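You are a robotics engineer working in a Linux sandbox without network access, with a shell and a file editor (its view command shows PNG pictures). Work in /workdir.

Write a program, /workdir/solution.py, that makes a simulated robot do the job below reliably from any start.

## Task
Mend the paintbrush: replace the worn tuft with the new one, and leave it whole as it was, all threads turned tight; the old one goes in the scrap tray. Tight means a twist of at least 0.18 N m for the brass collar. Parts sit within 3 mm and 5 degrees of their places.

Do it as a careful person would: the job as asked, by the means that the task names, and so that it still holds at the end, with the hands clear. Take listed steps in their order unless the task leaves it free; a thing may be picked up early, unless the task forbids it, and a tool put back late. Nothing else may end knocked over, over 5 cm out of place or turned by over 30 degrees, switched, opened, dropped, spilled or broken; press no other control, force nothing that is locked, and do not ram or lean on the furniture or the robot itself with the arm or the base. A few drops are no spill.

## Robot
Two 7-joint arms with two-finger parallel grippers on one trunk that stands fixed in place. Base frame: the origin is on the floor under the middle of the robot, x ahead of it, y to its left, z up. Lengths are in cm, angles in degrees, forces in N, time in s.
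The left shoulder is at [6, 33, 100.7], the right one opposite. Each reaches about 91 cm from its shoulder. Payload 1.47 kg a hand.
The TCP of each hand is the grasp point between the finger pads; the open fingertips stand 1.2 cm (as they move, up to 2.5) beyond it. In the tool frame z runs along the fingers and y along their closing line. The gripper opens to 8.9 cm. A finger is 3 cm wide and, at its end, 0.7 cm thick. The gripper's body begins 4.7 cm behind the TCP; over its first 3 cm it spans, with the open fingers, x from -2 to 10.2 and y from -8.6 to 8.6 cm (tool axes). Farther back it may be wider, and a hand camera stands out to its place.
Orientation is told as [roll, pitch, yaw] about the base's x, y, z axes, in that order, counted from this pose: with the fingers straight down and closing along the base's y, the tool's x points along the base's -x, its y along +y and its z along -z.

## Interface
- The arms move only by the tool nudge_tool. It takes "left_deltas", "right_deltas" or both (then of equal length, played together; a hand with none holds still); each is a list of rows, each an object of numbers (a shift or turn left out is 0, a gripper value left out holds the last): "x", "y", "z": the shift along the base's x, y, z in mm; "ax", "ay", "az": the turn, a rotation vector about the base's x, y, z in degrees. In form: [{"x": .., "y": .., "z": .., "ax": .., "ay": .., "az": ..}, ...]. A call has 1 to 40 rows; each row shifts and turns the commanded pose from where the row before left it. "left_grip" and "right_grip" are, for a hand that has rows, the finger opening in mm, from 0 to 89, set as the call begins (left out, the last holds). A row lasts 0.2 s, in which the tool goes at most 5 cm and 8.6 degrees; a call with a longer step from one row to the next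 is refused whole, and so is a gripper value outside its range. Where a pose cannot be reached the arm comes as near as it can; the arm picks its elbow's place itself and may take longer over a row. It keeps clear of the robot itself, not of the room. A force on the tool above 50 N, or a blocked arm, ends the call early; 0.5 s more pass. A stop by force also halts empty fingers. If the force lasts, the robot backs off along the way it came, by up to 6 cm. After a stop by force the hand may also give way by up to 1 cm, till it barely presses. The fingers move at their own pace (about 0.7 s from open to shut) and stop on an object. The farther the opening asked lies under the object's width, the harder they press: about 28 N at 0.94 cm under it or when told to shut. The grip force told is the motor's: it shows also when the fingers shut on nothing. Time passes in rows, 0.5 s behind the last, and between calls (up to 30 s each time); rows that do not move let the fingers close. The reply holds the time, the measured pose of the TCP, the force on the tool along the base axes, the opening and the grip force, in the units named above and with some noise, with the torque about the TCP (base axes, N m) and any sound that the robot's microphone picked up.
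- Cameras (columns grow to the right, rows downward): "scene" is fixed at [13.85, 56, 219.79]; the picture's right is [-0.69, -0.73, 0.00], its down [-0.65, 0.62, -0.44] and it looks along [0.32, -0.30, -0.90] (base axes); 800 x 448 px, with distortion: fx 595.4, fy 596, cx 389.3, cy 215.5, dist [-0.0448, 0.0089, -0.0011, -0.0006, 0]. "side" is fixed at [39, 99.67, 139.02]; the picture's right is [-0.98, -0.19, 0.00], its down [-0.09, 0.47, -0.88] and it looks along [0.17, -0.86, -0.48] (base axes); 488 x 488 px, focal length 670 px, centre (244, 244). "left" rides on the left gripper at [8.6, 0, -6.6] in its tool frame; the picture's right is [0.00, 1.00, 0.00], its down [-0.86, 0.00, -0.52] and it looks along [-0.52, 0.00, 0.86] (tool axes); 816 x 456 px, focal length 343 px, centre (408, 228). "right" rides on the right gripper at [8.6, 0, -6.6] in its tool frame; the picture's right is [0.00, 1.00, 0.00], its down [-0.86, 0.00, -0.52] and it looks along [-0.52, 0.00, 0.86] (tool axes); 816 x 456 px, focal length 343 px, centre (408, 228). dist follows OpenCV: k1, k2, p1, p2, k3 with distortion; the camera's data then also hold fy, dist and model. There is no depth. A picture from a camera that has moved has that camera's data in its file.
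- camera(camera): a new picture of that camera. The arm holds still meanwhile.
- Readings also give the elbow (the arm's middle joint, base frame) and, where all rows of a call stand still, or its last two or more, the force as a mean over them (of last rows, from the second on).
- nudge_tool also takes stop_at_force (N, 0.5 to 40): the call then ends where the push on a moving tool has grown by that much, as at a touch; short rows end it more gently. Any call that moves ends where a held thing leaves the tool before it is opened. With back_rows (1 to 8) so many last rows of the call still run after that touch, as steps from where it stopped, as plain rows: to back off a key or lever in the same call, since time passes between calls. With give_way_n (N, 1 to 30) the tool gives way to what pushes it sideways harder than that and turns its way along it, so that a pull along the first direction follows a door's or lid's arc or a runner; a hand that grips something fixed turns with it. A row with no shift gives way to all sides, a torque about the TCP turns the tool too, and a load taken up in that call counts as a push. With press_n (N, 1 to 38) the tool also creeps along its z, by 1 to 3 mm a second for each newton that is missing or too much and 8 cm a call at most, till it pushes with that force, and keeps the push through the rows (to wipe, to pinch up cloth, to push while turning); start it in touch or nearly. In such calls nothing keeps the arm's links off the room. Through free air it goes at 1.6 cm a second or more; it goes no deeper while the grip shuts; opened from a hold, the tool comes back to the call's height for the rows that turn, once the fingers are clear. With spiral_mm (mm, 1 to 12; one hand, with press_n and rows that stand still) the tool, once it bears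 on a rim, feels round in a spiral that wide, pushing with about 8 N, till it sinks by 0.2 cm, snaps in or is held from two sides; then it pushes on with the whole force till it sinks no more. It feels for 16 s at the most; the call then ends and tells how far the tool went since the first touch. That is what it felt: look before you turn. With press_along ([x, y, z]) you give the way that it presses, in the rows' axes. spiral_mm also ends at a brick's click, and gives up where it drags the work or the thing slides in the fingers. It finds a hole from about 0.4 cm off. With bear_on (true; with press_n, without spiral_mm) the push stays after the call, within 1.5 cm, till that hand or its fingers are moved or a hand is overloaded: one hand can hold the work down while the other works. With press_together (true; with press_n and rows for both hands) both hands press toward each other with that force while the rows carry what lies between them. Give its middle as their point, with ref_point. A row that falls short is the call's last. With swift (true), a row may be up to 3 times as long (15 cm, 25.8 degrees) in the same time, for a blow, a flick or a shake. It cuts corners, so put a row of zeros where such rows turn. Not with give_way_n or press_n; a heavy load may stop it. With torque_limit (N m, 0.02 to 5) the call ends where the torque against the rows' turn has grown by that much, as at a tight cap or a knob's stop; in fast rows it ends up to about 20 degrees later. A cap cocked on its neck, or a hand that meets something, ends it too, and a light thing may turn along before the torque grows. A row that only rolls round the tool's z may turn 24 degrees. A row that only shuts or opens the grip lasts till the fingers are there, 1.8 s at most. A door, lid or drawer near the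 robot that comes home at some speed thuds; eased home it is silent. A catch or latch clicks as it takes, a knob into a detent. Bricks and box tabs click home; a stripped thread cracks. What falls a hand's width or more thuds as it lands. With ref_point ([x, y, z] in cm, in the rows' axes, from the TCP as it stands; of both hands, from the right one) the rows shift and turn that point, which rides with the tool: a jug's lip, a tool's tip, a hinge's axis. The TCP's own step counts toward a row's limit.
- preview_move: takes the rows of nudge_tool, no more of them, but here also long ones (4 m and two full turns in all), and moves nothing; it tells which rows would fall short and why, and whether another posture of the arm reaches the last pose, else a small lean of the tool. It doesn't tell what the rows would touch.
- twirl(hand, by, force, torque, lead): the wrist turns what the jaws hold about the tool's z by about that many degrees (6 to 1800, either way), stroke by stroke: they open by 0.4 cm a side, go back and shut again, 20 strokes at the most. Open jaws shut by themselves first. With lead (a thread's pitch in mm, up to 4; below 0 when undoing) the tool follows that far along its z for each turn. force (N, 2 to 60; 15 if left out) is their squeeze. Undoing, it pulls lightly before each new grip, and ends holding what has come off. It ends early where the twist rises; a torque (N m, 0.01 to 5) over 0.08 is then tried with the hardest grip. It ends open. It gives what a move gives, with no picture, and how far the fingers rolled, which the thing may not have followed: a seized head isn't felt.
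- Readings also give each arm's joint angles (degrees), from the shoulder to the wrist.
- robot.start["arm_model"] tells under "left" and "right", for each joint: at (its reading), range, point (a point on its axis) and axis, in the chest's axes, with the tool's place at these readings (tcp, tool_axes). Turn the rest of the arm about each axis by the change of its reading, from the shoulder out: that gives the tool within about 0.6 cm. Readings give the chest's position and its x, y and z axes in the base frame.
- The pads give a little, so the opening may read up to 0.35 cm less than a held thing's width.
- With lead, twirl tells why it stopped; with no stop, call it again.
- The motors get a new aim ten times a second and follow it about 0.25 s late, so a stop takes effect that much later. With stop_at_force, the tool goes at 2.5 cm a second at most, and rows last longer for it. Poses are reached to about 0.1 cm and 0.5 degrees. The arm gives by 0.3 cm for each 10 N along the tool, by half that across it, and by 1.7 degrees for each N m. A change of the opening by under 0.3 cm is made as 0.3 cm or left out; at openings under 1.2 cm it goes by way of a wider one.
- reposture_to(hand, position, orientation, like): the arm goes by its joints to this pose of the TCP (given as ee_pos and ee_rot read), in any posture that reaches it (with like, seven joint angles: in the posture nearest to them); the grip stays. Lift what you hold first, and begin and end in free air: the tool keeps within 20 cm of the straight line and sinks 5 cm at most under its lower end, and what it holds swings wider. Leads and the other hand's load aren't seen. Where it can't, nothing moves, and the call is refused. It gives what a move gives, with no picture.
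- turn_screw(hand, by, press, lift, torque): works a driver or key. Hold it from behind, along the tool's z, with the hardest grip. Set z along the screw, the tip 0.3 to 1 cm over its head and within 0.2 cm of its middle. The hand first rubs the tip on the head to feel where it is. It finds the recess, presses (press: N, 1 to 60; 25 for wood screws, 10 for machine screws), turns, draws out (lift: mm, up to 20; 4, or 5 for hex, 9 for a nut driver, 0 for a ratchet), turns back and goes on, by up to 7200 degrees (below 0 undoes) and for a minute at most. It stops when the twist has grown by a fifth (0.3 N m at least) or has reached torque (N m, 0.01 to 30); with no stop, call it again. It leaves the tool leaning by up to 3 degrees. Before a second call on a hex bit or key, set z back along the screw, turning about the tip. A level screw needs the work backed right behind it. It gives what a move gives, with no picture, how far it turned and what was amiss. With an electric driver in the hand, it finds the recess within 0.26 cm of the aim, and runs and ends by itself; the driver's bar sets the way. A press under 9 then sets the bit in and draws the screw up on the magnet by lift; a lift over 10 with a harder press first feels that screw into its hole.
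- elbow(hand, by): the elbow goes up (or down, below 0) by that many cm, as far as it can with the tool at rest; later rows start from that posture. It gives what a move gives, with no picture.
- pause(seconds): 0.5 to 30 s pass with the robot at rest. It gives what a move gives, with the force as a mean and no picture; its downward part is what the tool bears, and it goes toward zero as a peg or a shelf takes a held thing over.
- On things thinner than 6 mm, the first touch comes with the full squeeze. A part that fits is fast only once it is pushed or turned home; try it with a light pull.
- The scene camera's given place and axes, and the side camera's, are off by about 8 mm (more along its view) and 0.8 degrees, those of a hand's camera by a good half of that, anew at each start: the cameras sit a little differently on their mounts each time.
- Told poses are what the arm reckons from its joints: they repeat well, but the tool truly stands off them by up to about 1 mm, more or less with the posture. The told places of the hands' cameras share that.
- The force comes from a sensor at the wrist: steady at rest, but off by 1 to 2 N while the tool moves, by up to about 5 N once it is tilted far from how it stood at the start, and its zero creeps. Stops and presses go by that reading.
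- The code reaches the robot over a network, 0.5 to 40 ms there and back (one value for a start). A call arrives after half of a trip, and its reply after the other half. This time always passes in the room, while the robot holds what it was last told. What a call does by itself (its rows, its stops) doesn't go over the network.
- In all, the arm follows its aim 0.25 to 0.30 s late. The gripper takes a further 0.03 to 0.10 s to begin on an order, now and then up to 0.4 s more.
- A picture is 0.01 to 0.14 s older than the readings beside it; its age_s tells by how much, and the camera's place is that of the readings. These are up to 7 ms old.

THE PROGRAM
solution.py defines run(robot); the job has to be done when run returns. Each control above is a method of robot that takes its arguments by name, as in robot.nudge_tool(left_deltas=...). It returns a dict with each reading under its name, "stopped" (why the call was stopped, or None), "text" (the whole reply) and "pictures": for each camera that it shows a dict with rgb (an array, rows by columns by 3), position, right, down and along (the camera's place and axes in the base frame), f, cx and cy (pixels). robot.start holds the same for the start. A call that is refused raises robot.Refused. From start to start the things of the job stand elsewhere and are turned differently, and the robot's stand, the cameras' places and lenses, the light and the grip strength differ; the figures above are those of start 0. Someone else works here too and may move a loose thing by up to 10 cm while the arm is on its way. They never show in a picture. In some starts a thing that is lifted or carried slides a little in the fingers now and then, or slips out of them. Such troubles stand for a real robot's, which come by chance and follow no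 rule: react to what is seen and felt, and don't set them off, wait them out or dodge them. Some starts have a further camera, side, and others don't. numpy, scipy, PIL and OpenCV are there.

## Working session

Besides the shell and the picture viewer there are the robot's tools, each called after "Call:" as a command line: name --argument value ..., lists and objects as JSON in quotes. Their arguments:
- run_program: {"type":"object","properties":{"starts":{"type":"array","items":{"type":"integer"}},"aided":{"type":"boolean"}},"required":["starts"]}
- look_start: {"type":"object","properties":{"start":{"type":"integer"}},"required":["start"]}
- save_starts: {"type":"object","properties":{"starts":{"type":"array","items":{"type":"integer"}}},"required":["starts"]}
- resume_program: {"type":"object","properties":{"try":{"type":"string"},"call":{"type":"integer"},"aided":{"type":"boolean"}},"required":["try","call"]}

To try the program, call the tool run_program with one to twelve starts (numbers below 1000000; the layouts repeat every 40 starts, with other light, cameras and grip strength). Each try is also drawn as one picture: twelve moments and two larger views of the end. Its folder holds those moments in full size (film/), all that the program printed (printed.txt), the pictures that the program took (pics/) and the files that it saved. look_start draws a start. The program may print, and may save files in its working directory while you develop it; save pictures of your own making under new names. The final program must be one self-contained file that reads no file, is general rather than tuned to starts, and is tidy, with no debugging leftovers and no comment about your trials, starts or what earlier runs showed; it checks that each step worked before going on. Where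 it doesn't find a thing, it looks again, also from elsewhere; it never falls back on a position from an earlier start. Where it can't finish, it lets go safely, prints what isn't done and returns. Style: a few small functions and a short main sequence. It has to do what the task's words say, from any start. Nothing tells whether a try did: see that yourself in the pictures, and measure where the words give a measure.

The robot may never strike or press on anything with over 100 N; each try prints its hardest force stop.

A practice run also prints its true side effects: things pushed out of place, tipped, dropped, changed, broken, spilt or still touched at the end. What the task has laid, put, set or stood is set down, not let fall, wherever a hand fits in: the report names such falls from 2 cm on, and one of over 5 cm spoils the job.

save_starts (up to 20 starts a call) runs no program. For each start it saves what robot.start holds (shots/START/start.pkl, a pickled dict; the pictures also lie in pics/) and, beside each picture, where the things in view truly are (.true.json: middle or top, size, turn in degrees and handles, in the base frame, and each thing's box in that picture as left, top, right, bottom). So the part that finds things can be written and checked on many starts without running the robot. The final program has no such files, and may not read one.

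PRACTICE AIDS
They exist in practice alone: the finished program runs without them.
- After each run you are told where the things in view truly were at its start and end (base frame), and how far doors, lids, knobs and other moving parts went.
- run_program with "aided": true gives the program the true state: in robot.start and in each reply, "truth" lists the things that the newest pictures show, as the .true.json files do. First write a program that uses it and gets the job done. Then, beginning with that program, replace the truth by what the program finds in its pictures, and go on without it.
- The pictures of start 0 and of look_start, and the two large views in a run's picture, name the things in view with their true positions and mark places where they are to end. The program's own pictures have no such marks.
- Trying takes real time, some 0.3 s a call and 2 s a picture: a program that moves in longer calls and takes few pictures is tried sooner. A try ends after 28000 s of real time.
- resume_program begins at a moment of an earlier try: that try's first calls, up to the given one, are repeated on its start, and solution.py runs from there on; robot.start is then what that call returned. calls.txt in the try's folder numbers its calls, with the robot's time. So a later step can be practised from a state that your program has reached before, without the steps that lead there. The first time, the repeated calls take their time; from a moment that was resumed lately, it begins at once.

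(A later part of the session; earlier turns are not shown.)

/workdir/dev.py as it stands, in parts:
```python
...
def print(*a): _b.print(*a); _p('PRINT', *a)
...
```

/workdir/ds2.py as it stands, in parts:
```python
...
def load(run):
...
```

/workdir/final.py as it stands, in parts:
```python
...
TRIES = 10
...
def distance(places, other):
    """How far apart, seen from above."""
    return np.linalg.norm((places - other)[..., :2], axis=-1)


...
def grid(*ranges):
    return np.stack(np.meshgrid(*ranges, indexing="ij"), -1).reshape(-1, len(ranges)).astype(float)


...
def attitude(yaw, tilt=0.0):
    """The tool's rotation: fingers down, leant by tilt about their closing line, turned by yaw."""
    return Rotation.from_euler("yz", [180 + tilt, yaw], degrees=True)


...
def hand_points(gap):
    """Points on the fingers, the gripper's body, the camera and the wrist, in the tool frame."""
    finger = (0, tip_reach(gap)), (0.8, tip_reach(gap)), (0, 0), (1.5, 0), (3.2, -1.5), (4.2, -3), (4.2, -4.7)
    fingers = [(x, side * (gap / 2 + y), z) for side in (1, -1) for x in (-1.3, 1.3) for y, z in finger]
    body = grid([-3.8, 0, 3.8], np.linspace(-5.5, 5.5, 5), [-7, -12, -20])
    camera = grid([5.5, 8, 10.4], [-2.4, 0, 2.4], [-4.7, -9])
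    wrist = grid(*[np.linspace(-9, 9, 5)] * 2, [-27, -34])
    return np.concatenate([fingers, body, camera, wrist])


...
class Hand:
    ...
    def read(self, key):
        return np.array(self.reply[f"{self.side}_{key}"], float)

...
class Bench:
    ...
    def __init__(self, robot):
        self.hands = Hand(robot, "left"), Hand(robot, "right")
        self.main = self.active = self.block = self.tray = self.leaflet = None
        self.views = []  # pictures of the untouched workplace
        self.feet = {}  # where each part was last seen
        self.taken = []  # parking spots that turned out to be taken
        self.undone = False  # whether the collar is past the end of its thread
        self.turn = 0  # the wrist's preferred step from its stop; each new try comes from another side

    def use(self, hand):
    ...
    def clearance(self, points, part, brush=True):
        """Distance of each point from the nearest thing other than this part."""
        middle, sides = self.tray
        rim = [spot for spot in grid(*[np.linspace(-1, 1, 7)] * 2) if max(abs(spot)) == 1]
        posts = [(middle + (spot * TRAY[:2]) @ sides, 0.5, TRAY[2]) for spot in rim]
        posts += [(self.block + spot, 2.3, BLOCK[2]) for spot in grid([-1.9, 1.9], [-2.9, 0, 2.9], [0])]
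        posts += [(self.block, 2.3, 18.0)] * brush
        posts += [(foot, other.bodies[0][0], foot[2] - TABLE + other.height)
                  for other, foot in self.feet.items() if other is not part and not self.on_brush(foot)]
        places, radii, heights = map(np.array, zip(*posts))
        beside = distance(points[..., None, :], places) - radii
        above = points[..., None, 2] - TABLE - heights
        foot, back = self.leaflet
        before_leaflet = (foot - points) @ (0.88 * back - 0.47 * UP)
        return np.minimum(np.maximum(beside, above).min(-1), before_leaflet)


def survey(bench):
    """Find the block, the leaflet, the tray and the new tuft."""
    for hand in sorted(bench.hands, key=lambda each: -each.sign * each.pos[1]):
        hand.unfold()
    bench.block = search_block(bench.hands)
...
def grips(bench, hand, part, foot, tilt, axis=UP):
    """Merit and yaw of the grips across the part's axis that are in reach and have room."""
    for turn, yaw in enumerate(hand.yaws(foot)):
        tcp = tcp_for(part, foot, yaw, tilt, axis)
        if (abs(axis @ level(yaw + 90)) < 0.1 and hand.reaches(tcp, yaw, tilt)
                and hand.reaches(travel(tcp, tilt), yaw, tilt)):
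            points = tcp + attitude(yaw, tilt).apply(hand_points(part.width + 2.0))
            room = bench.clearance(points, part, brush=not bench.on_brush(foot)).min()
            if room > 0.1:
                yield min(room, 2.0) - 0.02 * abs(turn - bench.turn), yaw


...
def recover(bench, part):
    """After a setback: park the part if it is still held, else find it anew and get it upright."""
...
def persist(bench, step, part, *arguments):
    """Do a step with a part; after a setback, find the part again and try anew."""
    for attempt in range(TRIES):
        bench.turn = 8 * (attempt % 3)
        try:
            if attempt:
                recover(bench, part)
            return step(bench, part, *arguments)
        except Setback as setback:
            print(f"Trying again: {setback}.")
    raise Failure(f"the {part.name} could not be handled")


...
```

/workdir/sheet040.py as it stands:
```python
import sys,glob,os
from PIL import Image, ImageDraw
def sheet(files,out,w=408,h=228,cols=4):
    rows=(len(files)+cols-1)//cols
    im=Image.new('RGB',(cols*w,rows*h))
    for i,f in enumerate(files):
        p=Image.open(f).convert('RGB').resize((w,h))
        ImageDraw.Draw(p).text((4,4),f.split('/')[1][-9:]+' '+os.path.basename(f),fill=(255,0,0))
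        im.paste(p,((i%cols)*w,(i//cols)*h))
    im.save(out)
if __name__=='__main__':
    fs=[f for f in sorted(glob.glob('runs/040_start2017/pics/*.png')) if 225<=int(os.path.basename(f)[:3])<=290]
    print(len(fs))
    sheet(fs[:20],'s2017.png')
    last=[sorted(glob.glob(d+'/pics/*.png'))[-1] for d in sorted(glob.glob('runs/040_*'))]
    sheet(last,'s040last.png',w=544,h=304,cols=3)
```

```bash
cd /workdir && python - <<'E'
import glob,os
from sheet040 import sheet
d='runs/043_start2049/pics/'
fs=[d+n+'_left.png' for n in '191 193 198 216 221 228 241 248 273 298 322 348'.split()]
sheet(fs,'s2049.png',w=544,h=304,cols=3)
import json
for f in fs:
    j=json.load(open(f[:-3]+'json')); print(os.path.basename(f), {k:j[k] for k in j if k in('position','along','right')})
E
cat dev.py | head -80; cat build.sh
```

```text
191_left.png {'position': [51.5, 9.8, 102.31], 'right': [-0.1378, 0.9905, -0.0009], 'along': [0.5132, 0.0706, -0.8554]}
193_left.png {'position': [42.35, 2.67, 102.21], 'right': [0.0764, 0.9971, 0.0041], 'along': [0.5194, -0.0362, -0.8538]}
198_left.png {'position': [42.33, 2.64, 85.13], 'right': [0.0719, 0.9974, 0.0002], 'along': [0.5164, -0.037, -0.8555]}
216_left.png {'position': [44.55, 8.07, 102.37], 'right': [-0.0395, 0.9993, -0.0006], 'along': [0.5149, 0.0199, -0.8571]}
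221_left.png {'position': [44.47, 7.96, 85.13], 'right': [-0.0402, 0.9992, 0.0017], 'along': [0.5205, 0.0225, -0.8536]}
228_left.png {'position': [44.68, 7.94, 102.26], 'right': [-0.0394, 0.9993, -0.0046], 'along': [0.5163, 0.0164, -0.8563]}
241_left.png {'position': [44.48, 7.95, 102.34], 'right': [-0.0467, 0.999, 0.0032], 'along': [0.5149, 0.0269, -0.8568]}
248_left.png {'position': [44.52, 7.96, 85.09], 'right': [-0.0428, 0.9991, 0.005], 'along': [0.5185, 0.0265, -0.8546]}
273_left.png {'position': [44.54, 8.0, 85.14], 'right': [-0.04, 0.9992, -0.0046], 'along': [0.5164, 0.0168, -0.8562]}
298_left.png {'position': [44.42, 8.03, 85.12], 'right': [-0.0406, 0.9992, -0.0023], 'along': [0.5217, 0.0193, -0.8529]}
322_left.png {'position': [44.52, 8.08, 85.18], 'right': [-0.0418, 0.9992, -0.0012], 'along': [0.5152, 0.0205, -0.8568]}
348_left.png {'position': [44.53, 7.97, 85.16], 'right': [-0.0493, 0.9988, -0.0082], 'along': [0.5165, 0.0185, -0.8561]}


# ======== dev hook (never part of the final program)
import json as _json, traceback as _tb, functools as _ft, builtins as _b
_DBG = open('debug.txt', 'w'); _LOG = []; _T = {}; _STACK = []; _CLOCK = [0.0]
def _p(*a): _b.print('%6.1f' % _CLOCK[0], '  ' * len(_STACK), *a, file=_DBG, flush=True)
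def print(*a): _b.print(*a); _p('PRINT', *a)
def _fmt(x):
    if isinstance(x, Part): return x.name
    if isinstance(x, Hand): return x.side
    if isinstance(x, (Bench, View)): return ''
    if isinstance(x, np.ndarray): return str(np.round(x, 2).tolist()) if x.size < 7 else 'arr'
    if isinstance(x, (tuple, list)): return '(' + ' '.join(map(_fmt, x)) + ')'
    if isinstance(x, (float, np.floating)): return '%.2f' % x
    if callable(x): return x.__name__
    return str(x)[:70]
def _wrap(name, enter=True):
    f = globals()[name]
    @_ft.wraps(f)
    def g(*a, **k):
        if enter: _p('>', name, *map(_fmt, a))
        _STACK.append(name)
        try: r = f(*a, **k)
        finally: _STACK.pop()
        extra = ''
        if name == 'seen_at' or name == 'find_part':
            t = _T.get(a[1].name.replace('handle', 'paintbrush handle'))
            if t: extra = 'true %s %s tilt %s' % (t['centre'][:2], t['foot_top_z'][0], t['tilt'])
        if name == 'fit_pose':
            t = [l['truth'][a[1].name] for l in _LOG[-4:] if a[1].name in l['truth']]
            extra = 'true %s tilt %s yaw %s' % (t[0]['centre'], t[0]['tilt'], t[0]['yaw']) if t else 'not in view'
            extra += ' fit %.2f' % -_FIT[0]
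            if r[0] is not None: extra += ' mid %s lean %.0f' % (_fmt(r[0] + a[1].height / 2 * r[1]), np.degrees(np.arccos(r[1][2])))
            _p('< fit_pose', a[1].name, _fmt(a[2]), '=', 'None' if r[0] is None else '', extra); return r
        if name == 'seen_at':
            if k.get('sure', 0) > 1 and r is None: return r
            if k.get('sure', 2) < 1: extra += ' SEATED'
            ft = r if r is not None else climb(lambda f: edge_score(a[0], a[1], f), a[2], .5, 3)[0]
            extra += ' col %.2f edge %.2f' % (colour_score(a[0], a[1], ft[None])[0], edge_score(a[0], a[1], ft[None])[0])
        if r is not None or not enter: _p('<', name, *([] if enter else map(_fmt, a)), '=', _fmt(r), extra)
        return r
    globals()[name] = g
for _n in _ENTER if '_ENTER' in globals() else 'survey search_standing search_fallen turn_up search_tray pick park put_down put_on recover remove scrap install unscrew tighten'.split():
    if _n in globals(): _wrap(_n)
for _n in 'find_block calibrate find_tray find_leaflet find_part seen_at choose_grasp choose_turn fit_pose comes_off twist_home'.split():
    if _n in globals(): _wrap(_n, False)
_FIT = [0]; _de = differential_evolution
def differential_evolution(*a, **k):
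    r = _de(*a, **k); _FIT[0] = r.fun; return r
_lower = Hand.lower
def _lower2(self, part, pos, hop=0.0):
    r = _lower(self, part, pos, hop); _p('< lower', part.name, _fmt(pos), '%.2f' % r); return r
Hand.lower = _lower2
_share = View.share
def _share2(self, colour, points):
    r = _share(self, colour, points)
    if np.ndim(r) == 0 or _STACK[-1:] == ['comes_off']: _p('share', {GREY: 'grey', BLUE: 'blue', IVORY: 'ivory'}[colour], '%.2f' % r.max())
    return r
View.share = _share2
class _Spy:
    def __init__(self, robot): self.r = robot; self.start = robot.start; self.Refused = robot.Refused; self.last = robot.start
    def __getattr__(self, name):
        def call(**k):
            if '_inject' in globals(): _inject(self, name, k)
            r = getattr(self.r, name)(**k)
            if 'time_s' in r: _CLOCK[0] = r['time_s']
            if name == 'camera':
                T = {t['name']: t for t in r.get('truth', []) if 'centre' in t}; _T.clear(); _T.update(T); s = k['camera']
                h = [x for x in _BENCH[0].hands if x.side == s][0]
                _LOG.append(dict(tag=' '.join(_STACK), side=s, truth=T, pos=h.pos.tolist(), rot=h.read('ee_rot').tolist(), gap=float(h.read('finger_gap')), mount=h.mount.tolist(), bias=h.bias.tolist(), t=_CLOCK[0]))
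            elif name != 'preview_move':
                self.last = r
                s = 'left' if 'left_deltas' in k or k.get('hand') == 'left' else 'right'
                odd = [l for l in r['text'].split('\n') if not l.startswith(('left', 'right', 'chest', 'time_s', 'stops so far')) and 'as much as was asked' not in l and 'torque grew' not in l]
                if odd: _p('TEXT', [o[:200] for o in odd], r[s + '_ee_pos'], r[s + '_joint angles'])
                if _STACK[-1:] == ['twist_home'] or 'torque_limit' in k and r['stopped']: _p('twist', r[s + '_ft_torque'][2], r[s + '_finger_gap'], r[s + '_ee_rot'][2])
            return r
        return call
_BENCH = []; _init = Bench.__init__
def _init2(self, robot): _init(self, robot); _BENCH[:] = [self]
#!/bin/bash
# build.sh [dev [inject file]]
cat part_head.py part_vision.py part_scene.py part_hand.py part_bench.py > final.py
if [ "$1" = dev ]; then cat final.py dev.py $2 > solution.py; else cp final.py solution.py; fi
python -m py_compile solution.py && wc -l solution.py
```

View /workdir/s2049.png

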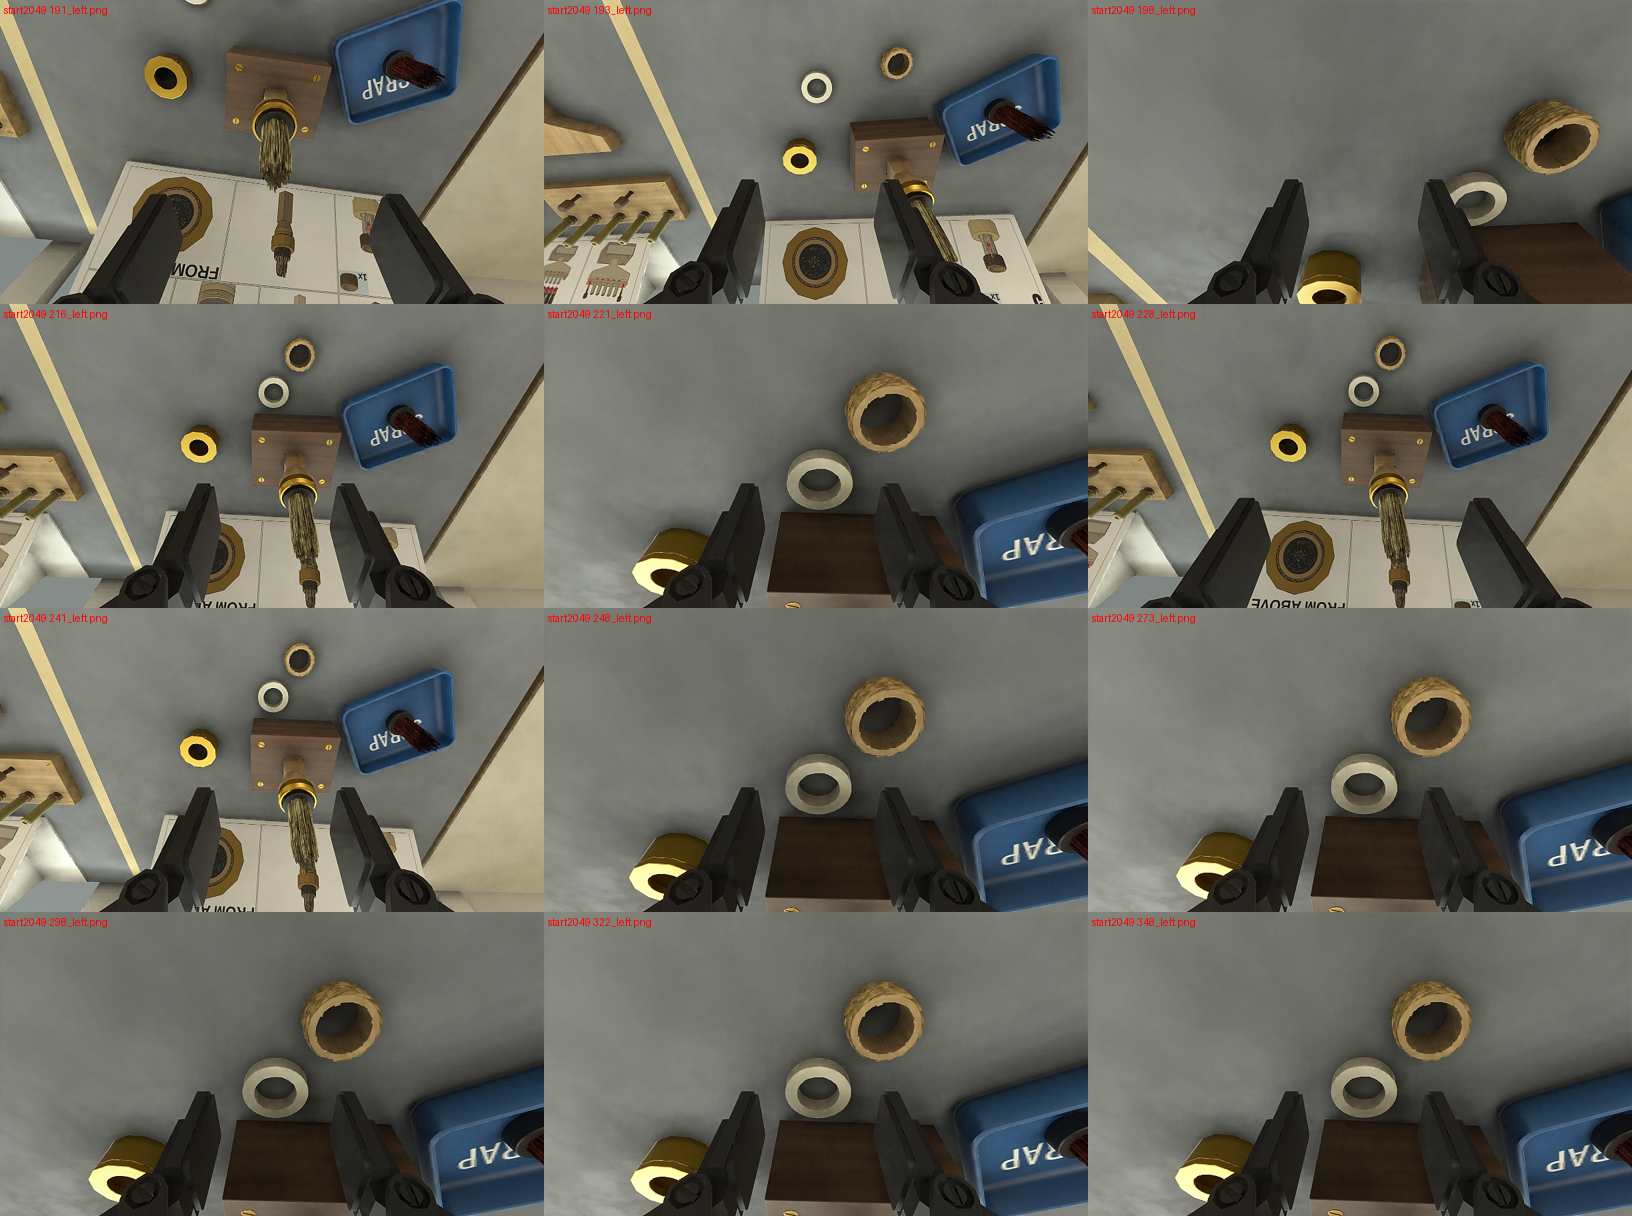

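```bash
cd /workdir && mkdir -p old040 && cp part_*.py final.py old040/ && cat > solution.py <<'E'
import numpy as np
def run(robot):
    def show(tag, r):
        print(tag, r['stopped'] and r['stopped'][:40], r['left_ee_pos'], r['left_ee_rot'], r['left_contact_force'], r['left_ft_torque'], r['left_finger_gap'], r['left_joint angles'])
    r = robot.nudge_tool(left_deltas=[{}]*4); show('rest', r)
    for k in range(8):
        r = robot.nudge_tool(left_deltas=[{'z': -3}]+[{}]*3, stop_at_force=10); show('down', r)
        if r['stopped'] or abs(r['left_contact_force'][2]) > 8: break
    r = robot.nudge_tool(left_deltas=[{}]*4); show('rest', r)
    for c in 'scene', 'side', 'left':
        try: robot.camera(camera=c)
        except Exception as e: print(e)
E
```

```text
(no output)
```

Call:
resume_program --try "043_start2049" --call 213

```text
start 2049: the program ran to its end; ended at 374 s after 12 calls; force stops 0; side effects: mop handle is still touched; picture: runs/044_start2049/film.png
truly, at the start (base frame, cm): new tuft middle [67.5, 13.0, 77.7], turned 5.0 degrees; twine bridle middle [60.0, 11.0, 87.9], turned -90.0 degrees; brass collar middle [60.0, 11.0, 85.8], turned -90.0 degrees; worn tuft middle [60.0, 11.0, 88.2], turned -90.0 degrees; scrap tray top [55.7, 23.7, 74.4], turned -63.0 degrees; scrap tray middle [55.7, 23.7, 75.3], turned -63.0 degrees; paintbrush handle middle [60.0, 11.0, 79.9], turned -90.0 degrees; madder red t-shirt middle [48.2, 60.4, 76.6], its own corners (two of the hem, then the upper outer ends) [[50.0, 59.7, 74.1], [46.6, 65.5, 74.1], [44.4, 69.1, 74.5], [54.8, 53.1, 74.1]], the middle of its top edge [48.1, 71.9, 74.1], 24% lying open; brush stock middle [51.1, -33.0, 75.1], turned -90.0 degrees;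 short cane middle [68.7, -22.8, 77.8], turned -90.0 degrees
truly, at the end (base frame, cm): new tuft middle [60.0, 10.9, 88.2], turned -180.0 degrees; clamp ring middle [53.1, 8.4, 74.4], turned -102.0 degrees; twine bridle middle [48.8, 11.0, 74.9], turned -95.0 degrees; brass collar middle [60.1, -1.0, 75.1], turned 131.0 degrees; worn tuft middle [55.5, 24.3, 78.1], turned -77.0 degrees; scrap tray top [55.7, 23.7, 74.4], turned -63.0 degrees; paintbrush handle middle [60.0, 11.0, 80.0], turned -90.0 degrees; scrap tray middle [55.7, 23.7, 75.3], turned -63.0 degrees; paintbrush leaflet middle [83.8, 12.1, 87.3], turned -92.0 degrees; brush stock middle [51.1, -33.0, 75.1], turned -90.0 degrees; locking peg middle [64.1, -35.1, 76.5], turned -90.0 degrees; short cane middle [68.7, -39.2, 77.8], turned -90.0 degrees; brush yoke middle [52.0, -68.0, 74.5], turned -87.0 degrees; short cane middle [68.7, -22.8, 77.8], turned -90.0 degrees; short cane middle [68.7, -35.1, 77.8], turned -90.0 degrees; locking peg middle [64.1, -26.9, 76.5], turned -90.0 degrees
rest None [53.28, 8.3, 78.52] [-0.2, 0.1, 2.4] [-0.1, -0.3, 0.1] [0.03, -0.03, 0.0] 5.6 [18.8, 27.0, 9.2, 113.5, -6.1, 40.0, -145.9]
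down None [53.28, 8.28, 78.29] [-0.2, 0.1, 2.4] [-0.1, -0.3, 0.2] [0.03, -0.04, -0.01] 5.6 [18.8, 27.3, 9.2, 113.4, -6.2, 39.8, -145.8]
down None [53.31, 8.3, 77.95] [-0.2, 0.1, 2.4] [-0.1, -0.1, 0.2] [0.0, -0.03, 0.0] 5.6 [18.9, 27.7, 9.1, 113.4, -6.3, 39.4, -145.8]
down None [53.3, 8.28, 77.68] [-0.2, 0.1, 2.4] [0.1, -0.3, 0.3] [0.03, -0.01, -0.02] 5.6 [18.9, 28.0, 9.1, 113.4, -6.4, 39.0, -145.7]
down None [53.31, 8.29, 77.36] [-0.2, 0.1, 2.4] [-0.1, -0.1, 0.0] [0.0, -0.03, 0.0] 5.6 [18.9, 28.4, 9.0, 113.4, -6.6, 38.6, -145.6]
down None [53.32, 8.26, 77.16] [-0.1, -0.1, 2.4] [-0.2, -0.5, 2.3] [0.08, -0.15, -0.01] 5.6 [19.1, 28.6, 8.9, 113.6, -6.9, 38.1, -145.3]
down None [53.43, 8.22, 77.1] [-0.1, -0.7, 2.4] [-0.6, -0.2, 5.9] [0.12, -0.36, 0.02] 5.6 [19.3, 28.6, 8.7, 113.8, -7.2, 37.3, -144.9]
down None [53.49, 8.15, 77.03] [-0.1, -1.1, 2.4] [-1.0, -0.4, 8.9] [0.19, -0.55, 0.01] 5.6 [19.5, 28.7, 8.5, 114.0, -7.6, 36.7, -144.6]
rest None [53.49, 8.15, 77.03] [-0.1, -1.1, 2.4] [-1.0, -0.4, 8.7] [0.2, -0.56, 0.02] 5.6 [19.5, 28.7, 8.5, 114.0, -7.6, 36.8, -144.6]
```

```bash
cd /workdir && ls runs/044_start2049/pics && python - <<'E'
import glob
from PIL import Image
fs=sorted(glob.glob('runs/044_start2049/pics/*.png'))
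side=[f for f in fs if 'side' in f]
sc=[f for f in fs if 'scene' in f]
im=Image.new('RGB',(1700,900),'white')
if side: im.paste(Image.open(side[-1]).resize((900,900),Image.LANCZOS),(0,0))
im.paste(Image.open(sc[-1]).crop((250,80,500,360)).resize((800,896),Image.LANCZOS),(900,0))
im.save('p044.png')
E
```

```text
260_scene.json
260_scene.png
261_side.json
261_side.png
262_left.json
262_left.png
```

View /workdir/p044.png

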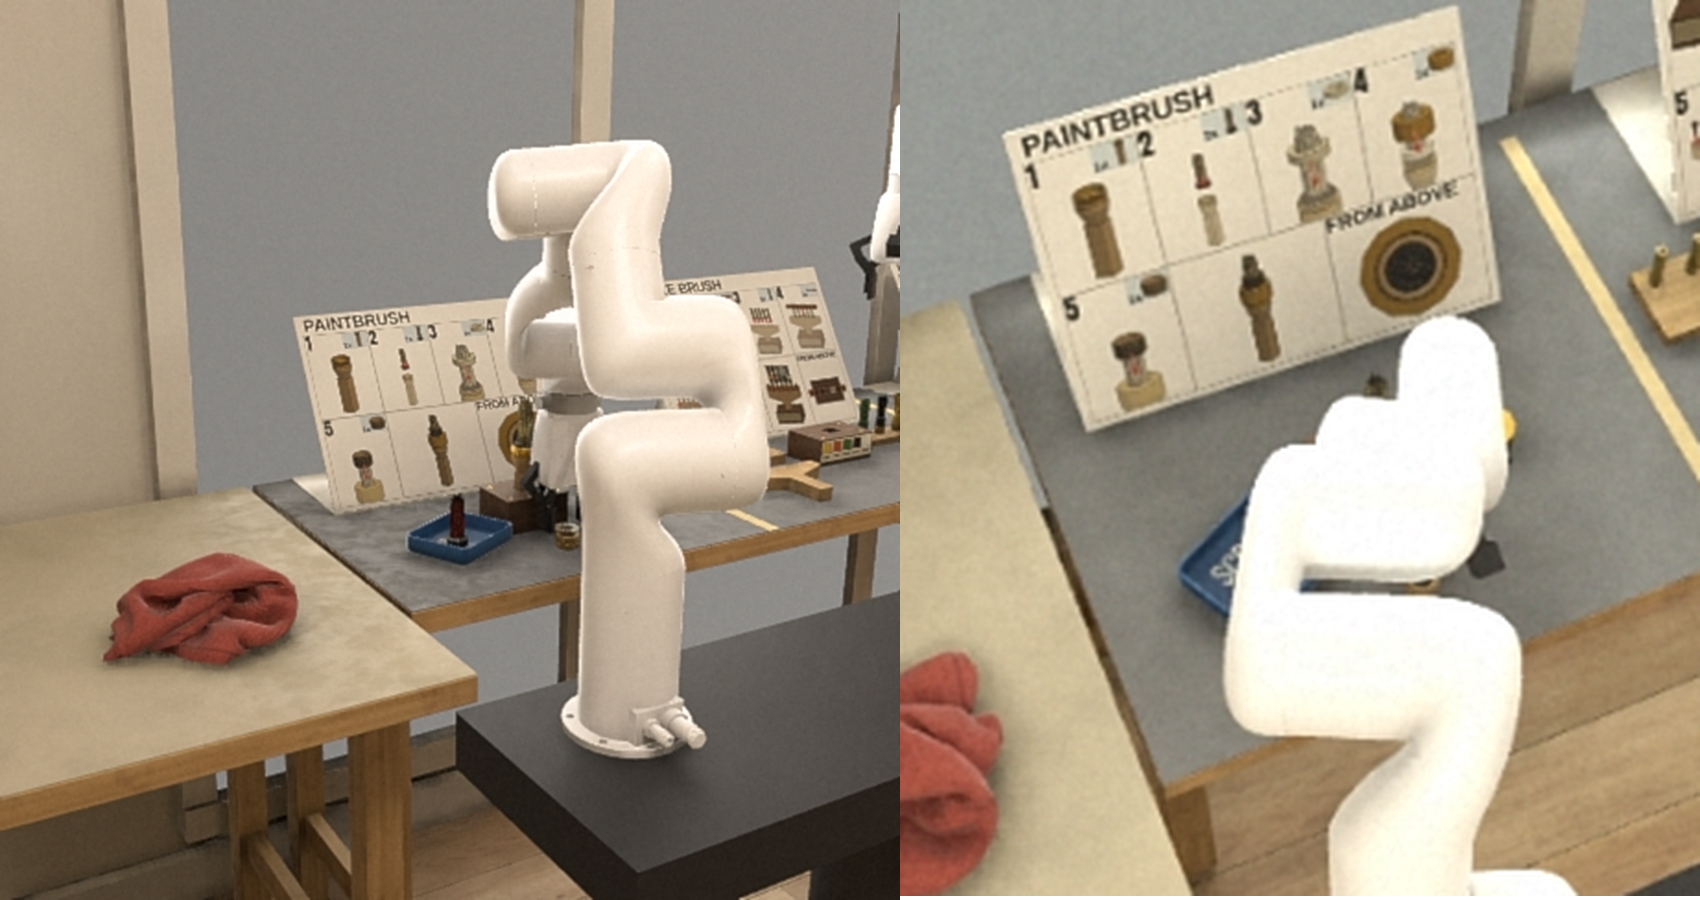

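```bash
cd /workdir && python - <<'E'
from PIL import Image
import glob
im=Image.new('RGB',(1500,800),'white')
im.paste(Image.open('runs/044_start2049/pics/261_side.png').crop((255,160,345,310)).resize((480,800),Image.BICUBIC),(0,0))
im.paste(Image.open('start0/pics/000_side.png').resize((800,800),Image.BICUBIC),(500,0))
im.save('p044b.png')
E
```

```text
(no output)
```

View /workdir/p044b.png

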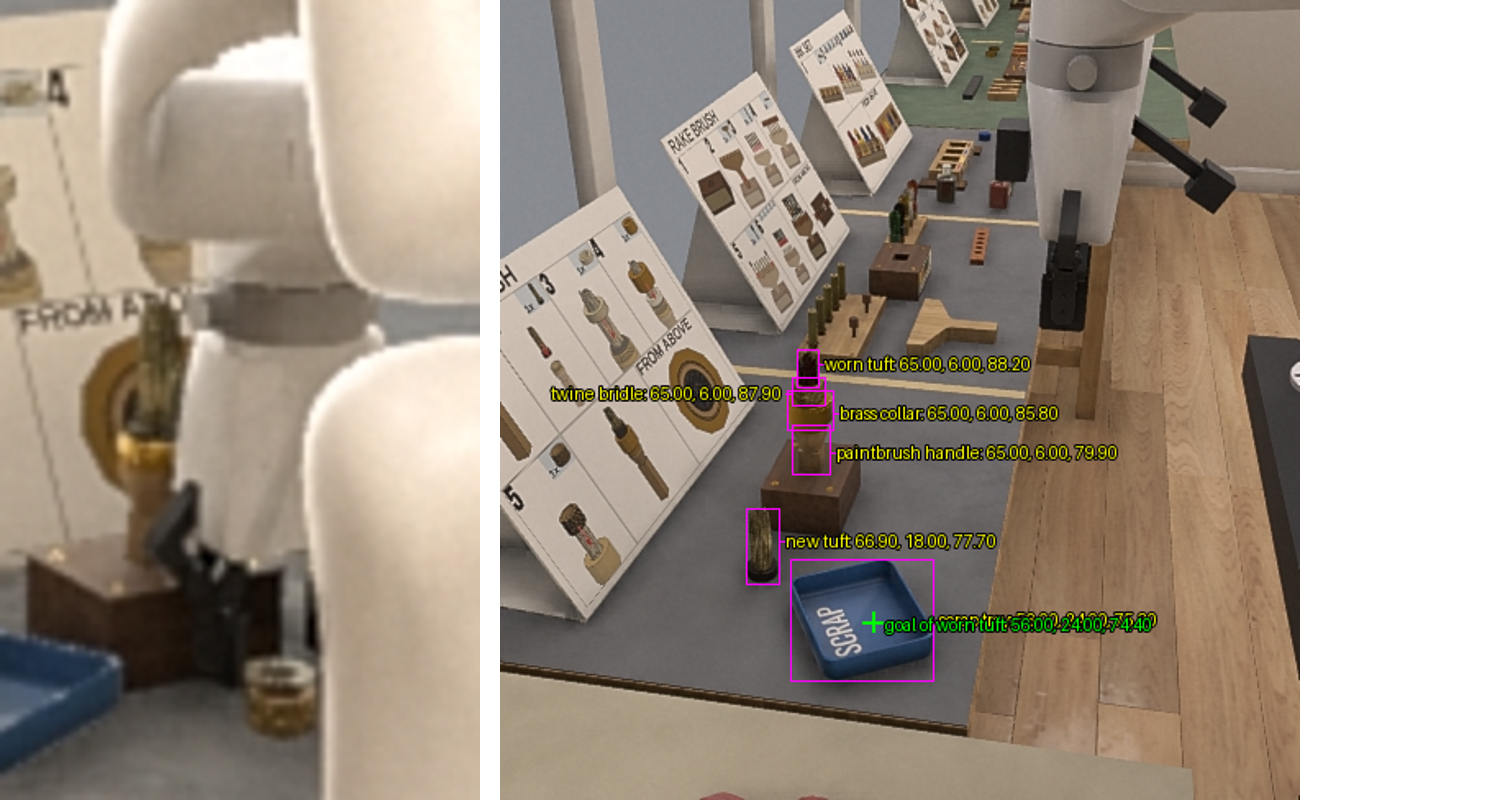

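```bash
cd /workdir && cat > solution.py <<'E'
import numpy as np
def run(robot):
    robot.nudge_tool(left_deltas=[{'z': -15, 'x': 5}]*6, left_grip=56)
    for k in range(3):
        r = robot.nudge_tool(left_deltas=[{}]*3)
        print(r['left_ee_pos'], r['left_ee_rot'])
        robot.camera(camera='side')
        robot.nudge_tool(left_deltas=[{'az': 7.5}]*12)
E
```

```text
(no output)
```

Call:
run_program --starts '[0]' --aided true

```text
start 0: the program ran to its end; ended at 14 s after 10 calls; force stops 0; side effects: none; picture: runs/045_start0/film.png
truly, at the start (base frame, cm): new tuft middle [66.9, 18.0, 77.7], turned -177.0 degrees; twine bridle middle [65.0, 6.0, 87.9], turned -90.0 degrees; brass collar middle [65.0, 6.0, 85.8], turned -90.0 degrees; worn tuft middle [65.0, 6.0, 88.2], turned -90.0 degrees; scrap tray top [56.0, 24.0, 74.4], turned -59.0 degrees; scrap tray middle [56.0, 24.0, 75.3], turned -59.0 degrees; paintbrush handle middle [65.0, 6.0, 79.9], turned -90.0 degrees
truly, at the end (base frame, cm): new tuft middle [66.9, 18.0, 77.7], turned -177.0 degrees; twine bridle middle [65.0, 6.0, 87.9], turned -90.0 degrees; brass collar middle [65.0, 6.0, 85.8], turned -90.0 degrees; worn tuft middle [65.0, 6.0, 88.2], turned -90.0 degrees; scrap tray top [56.0, 24.0, 74.4], turned -59.0 degrees; scrap tray middle [56.0, 24.0, 75.3], turned -59.0 degrees; paintbrush handle middle [65.0, 6.0, 79.9], turned -90.0 degrees; madder red t-shirt middle [53.2, 55.4, 76.6], its own corners (two of the hem, then the upper outer ends) [[55.0, 54.7, 74.1], [51.6, 60.5, 74.1], [49.4, 64.1, 74.5], [59.8, 48.1, 74.1]], the middle of its top edge [53.1, 66.9, 74.1], 24% lying open
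[43.34, 22.66, 98.67] [0.0, 0.0, 0.0]
[43.32, 22.63, 98.71] [-0.1, 0.0, 89.8]
[43.36, 22.64, 98.69] [0.1, 0.1, 180.0]
```

```bash
cd /workdir && cat > handview.py <<'E'
import glob,json,numpy as np,cv2,importlib
import final as F
importlib.reload(F)
fs=sorted(glob.glob('runs/045_start0/pics/*side.png'))[1:]
poses=[([43.34,22.66,98.67],0),([43.32,22.63,98.71],89.8),([43.36,22.64,98.69],180)]
out=[]
for f,(p,yaw) in zip(fs,poses):
    j=json.load(open(f[:-3]+'json'));im=cv2.imread(f)
    A=np.array([j['right'],j['down'],j['along']]);o=np.array(j['position'])
    def pr(P):
        l=(P-o)@A.T; return l[...,:2]/l[...,2:]*j['f']+[j['cx'],j['cy']]
    c=pr(np.array(p)); x0,y0=int(c[0]-75),int(c[1]-165); S=4
    im=cv2.copyMakeBorder(im,100,100,100,100,cv2.BORDER_CONSTANT)
    crop=cv2.resize(im[y0+100:y0+100+190,x0+100:x0+100+150],None,fx=S,fy=S,interpolation=cv2.INTER_CUBIC)
    R=F.attitude(yaw)
    for q in pr(p+R.apply(F.hand_points(5.6))):
        cv2.circle(crop,tuple(((q-[x0,y0])*S).astype(int)),2,(0,0,255),-1)
    out.append(crop)
cv2.imwrite('handview.png',np.hstack(out))
E
python handview.py
```

```text
(no output)
```

View /workdir/handview.png

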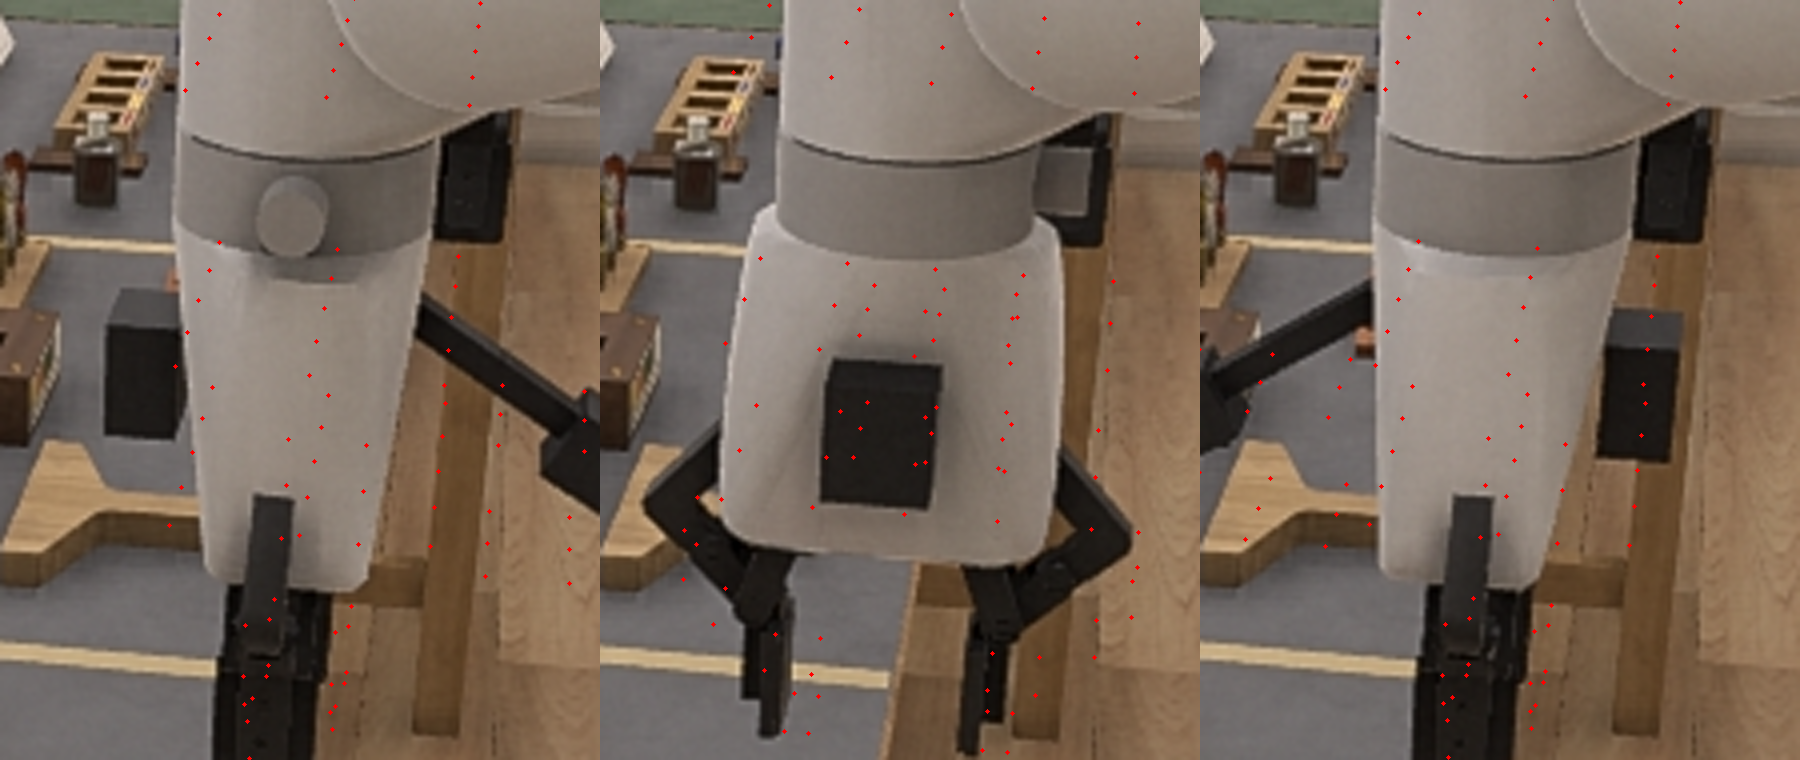

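```bash
cd /workdir && python - <<'E'
import glob,os,json
from sheet040 import sheet
fs=sorted(glob.glob('runs/043_start2044/pics/*.png'))
print([os.path.basename(f)[:-4] for f in fs[18:48]])
sel=[f for f in fs if 165<=int(os.path.basename(f)[:3])<=400][:12]
for f in sel: print(os.path.basename(f), json.load(open(f[:-3]+'json'))['position'])
sheet(sel,'s2044.png',w=544,h=304,cols=3)
E
```

```text
['127_left', '130_left', '137_left', '144_left', '146_left', '156_left', '165_left', '168_right', '170_right', '173_right', '175_right', '177_right', '185_right', '196_right', '201_right', '351_right', '357_right', '360_left', '365_left', '374_left', '380_left', '382_left', '386_left', '392_left', '400_left', '402_left', '407_left', '416_left', '424_left', '426_left']
165_left.png [69.7, 10.49, 102.28]
168_right.png [47.46, 0.19, 102.22]
170_right.png [52.85, 15.91, 102.35]
173_right.png [68.72, 8.73, 102.24]
175_right.png [72.67, -6.4, 102.33]
177_right.png [55.3, -9.69, 102.31]
185_right.png [55.28, -9.5, 91.7]
196_right.png [51.53, 0.59, 102.3]
201_right.png [51.24, 0.61, 98.08]
351_right.png [43.05, 1.25, 102.37]
357_right.png [43.08, 1.28, 102.42]
360_left.png [41.42, -14.81, 102.23]
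```

View /workdir/s2044.png

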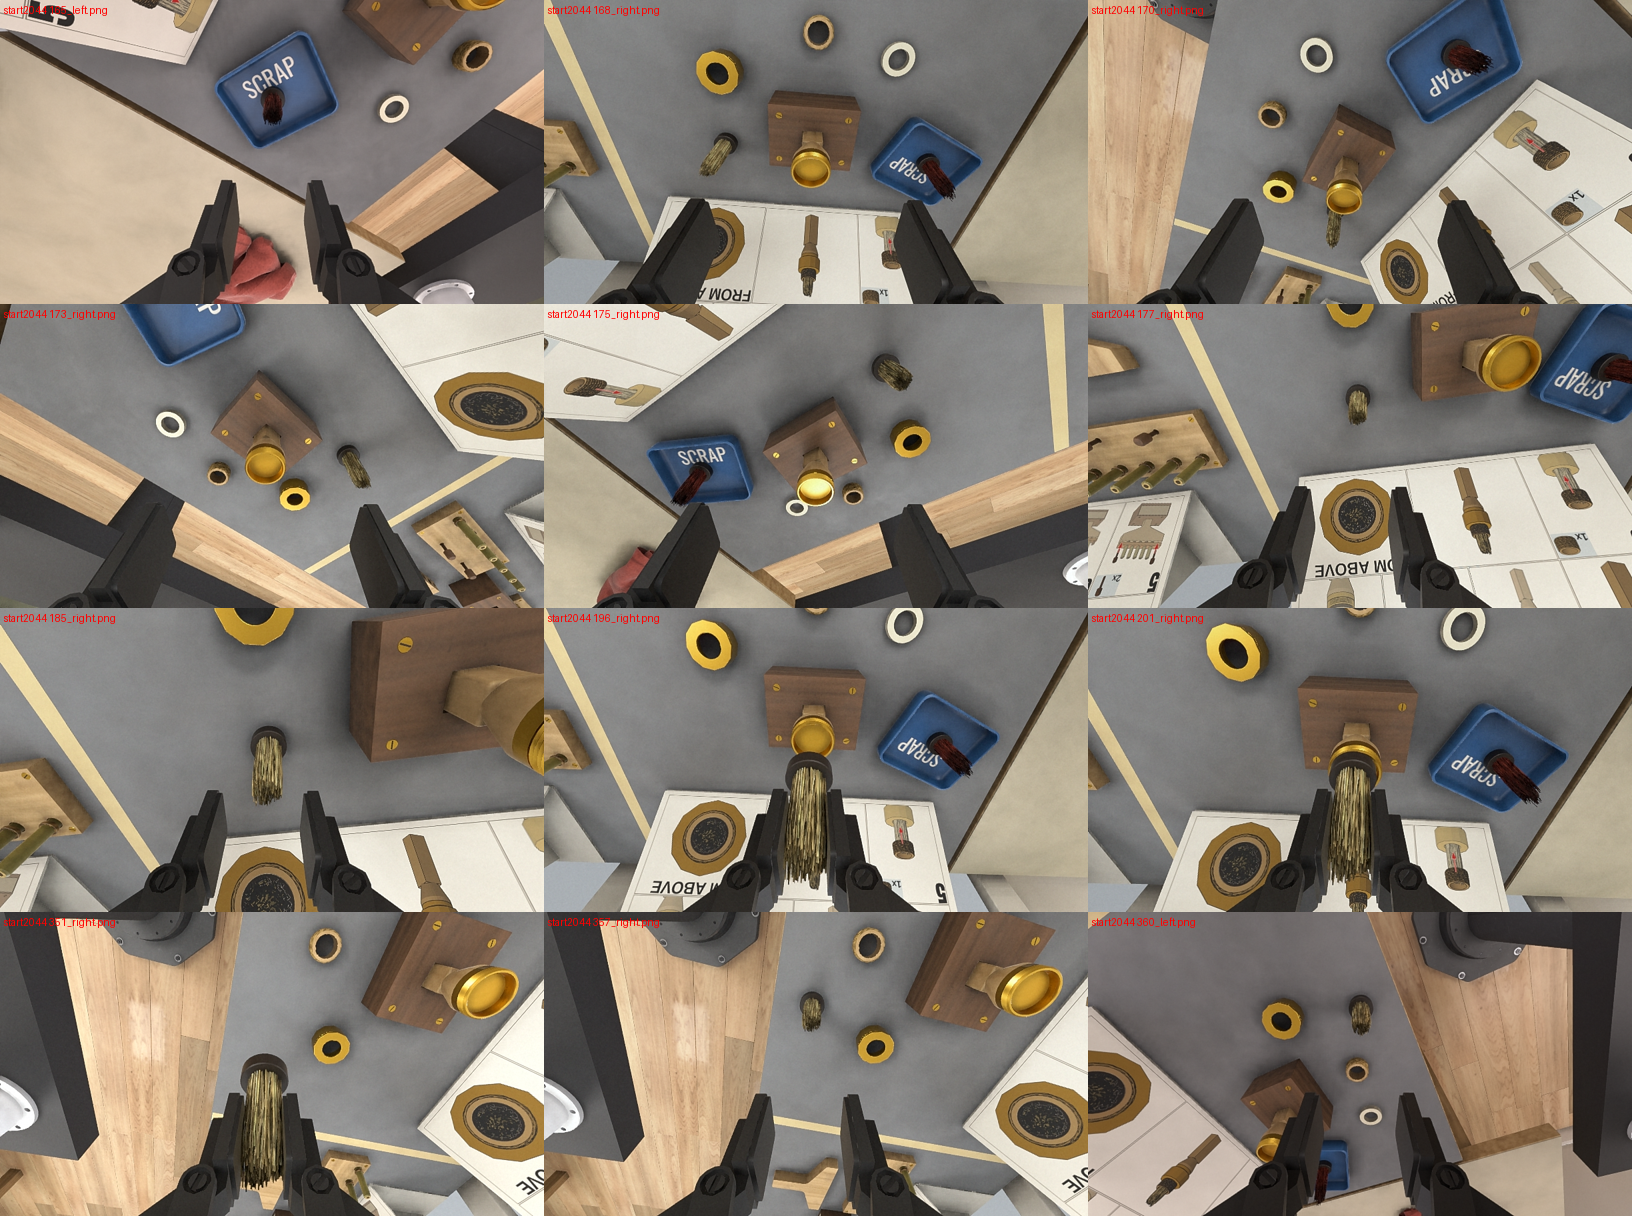

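```bash
cd /workdir && python - <<'E'
import re
def sub(f,a,b):
    s=open(f).read(); assert s.count(a)==1,(f,a,s.count(a)); open(f,'w').write(s.replace(a,b))
import glob
def where(a):
    r=[f for f in glob.glob('part_*.py') if a in open(f).read()]; assert len(r)==1,(a,r); return r[0]
def edit(a,b): sub(where(a),a,b)
edit('''    """Points on the fingers, the gripper's body, the camera and the wrist, in the tool frame."""''',
     '''    """Points on the outside of the hand and the wrist, in the tool frame."""''')
edit('''    camera = grid([5.5, 8, 10.4], [-2.4, 0, 2.4], [-4.7, -9])
''','''    camera = grid([5.5, 8, 10.4], [-2.4, 0, 2.4], [-4.7, -9])
    back = grid([-5.6], [-1.7, 0, 1.7], [-8, -12])
''')
edit('[fingers, body, camera, wrist]','[fingers, body, camera, back, wrist]')
edit('''        self.turn = 0  # the wrist's preferred step from its stop; each new try comes from another side
''','''        self.mishaps = []  # poses of the hand at which the present step has gone wrong
''')
edit('''        return np.minimum(np.maximum(beside, above).min(-1), before_leaflet)
''','''        return np.minimum(np.maximum(beside, above).min(-1), before_leaflet)

    def doubt(self, tcp, turn):
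        """How much this pose of the hand resembles those of the mishaps."""
        return sum(np.exp(-(distance(tcp, pos) / 3) ** 2 - 2 * (turn * rot.inv()).magnitude() ** 2)
                   for pos, rot in self.mishaps)
''')
edit('''                yield min(room, 2.0) - 0.02 * abs(turn - bench.turn), yaw
''','''                yield min(room, 2.0) - 0.02 * turn - bench.doubt(tcp, attitude(yaw, tilt)), yaw
''')
edit('''    """Do a step with a part; after a setback, find the part again and try anew."""
    for attempt in range(TRIES):
        bench.turn = 8 * (attempt % 3)
        try:
            if attempt:
                recover(bench, part)
            return step(bench, part, *arguments)
        except Setback as setback:
            print(f"Trying again: {setback}.")
''','''    """Do a step with a part; after a setback, find the part again and try from another side."""
    bench.mishaps = []
    for _ in range(TRIES):
        try:
            if bench.mishaps:
                recover(bench, part)
            return step(bench, part, *arguments)
        except Setback as setback:
            print(f"Trying again: {setback}.")
            bench.mishaps.append((bench.active.pos, bench.active.rot))
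''')
E
grep -n "bench.turn\|self.turn" part_*.py dev.py inj*.py; ./build.sh dev; cat brief.py | head -40
```

```text
inj7.py:17:        bench.turn = (bench.turn + (8, 16)[int(bench.block[1] * 7) % 2]) % 24
1095 solution.py
import sys,glob,re,numpy as np
for run in sorted(sum([glob.glob(f'runs/{a}*') for a in sys.argv[1:]],[])):
    L=open(run+'/debug.txt').read().split('\n'); out=[]; low=[]; tw=[]; sh={}; sc=[]
    for i,l in enumerate(L):
        s=re.sub(' +',' ',l).strip()
        if 'PRINT' in l and 'mended' not in l or 'TEXT' in l or 'Error' in l or '= None' in l and 'find_part' not in l or '= False' in l or 'INJECT' in l: out.append(s[:170])
        m=re.search(r'seen_at +(\w+ ?\w*) \[.*= \[.* col (\S+) edge (\S+)',l)
        if m: sc.append((float(m[2]),float(m[3]),m[1]))
        if m and 'SEATED' in l: sh.setdefault('seated',[]).append(round(float(m[2])+float(m[3]),2))
        m2=re.search(r' fit (\S+) mid',l)
        if m2: sh.setdefault('fit',[]).append(float(m2[1]))
        if '< lower' in l: low.append(s.split()[-1].replace('0.','.'))
        if ' share ' in l: sh.setdefault(s.split()[2],[]).append(float(s.split()[3]))
        if ' twist ' in l: tw.append(s.split()[2])
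    gr=[re.search(r'= \((\w)\w+ \S+ (\S+)\)',l).group(1,2) for l in L if 'choose_grasp' in l and 'None' not in l]
    print(run[9:],L[-2][:22].strip(),'| low',' '.join(x for x in low if abs(float(x))>.15),'| tw',tw[-1:],'|',''.join(a+b.strip('0') for a,b in gr),'|',{k:min(v) for k,v in sh.items()},sc and min(sc),sc and min(sc,key=lambda x:x[1]))
    for o in out[:10]: print('     ',o)
```

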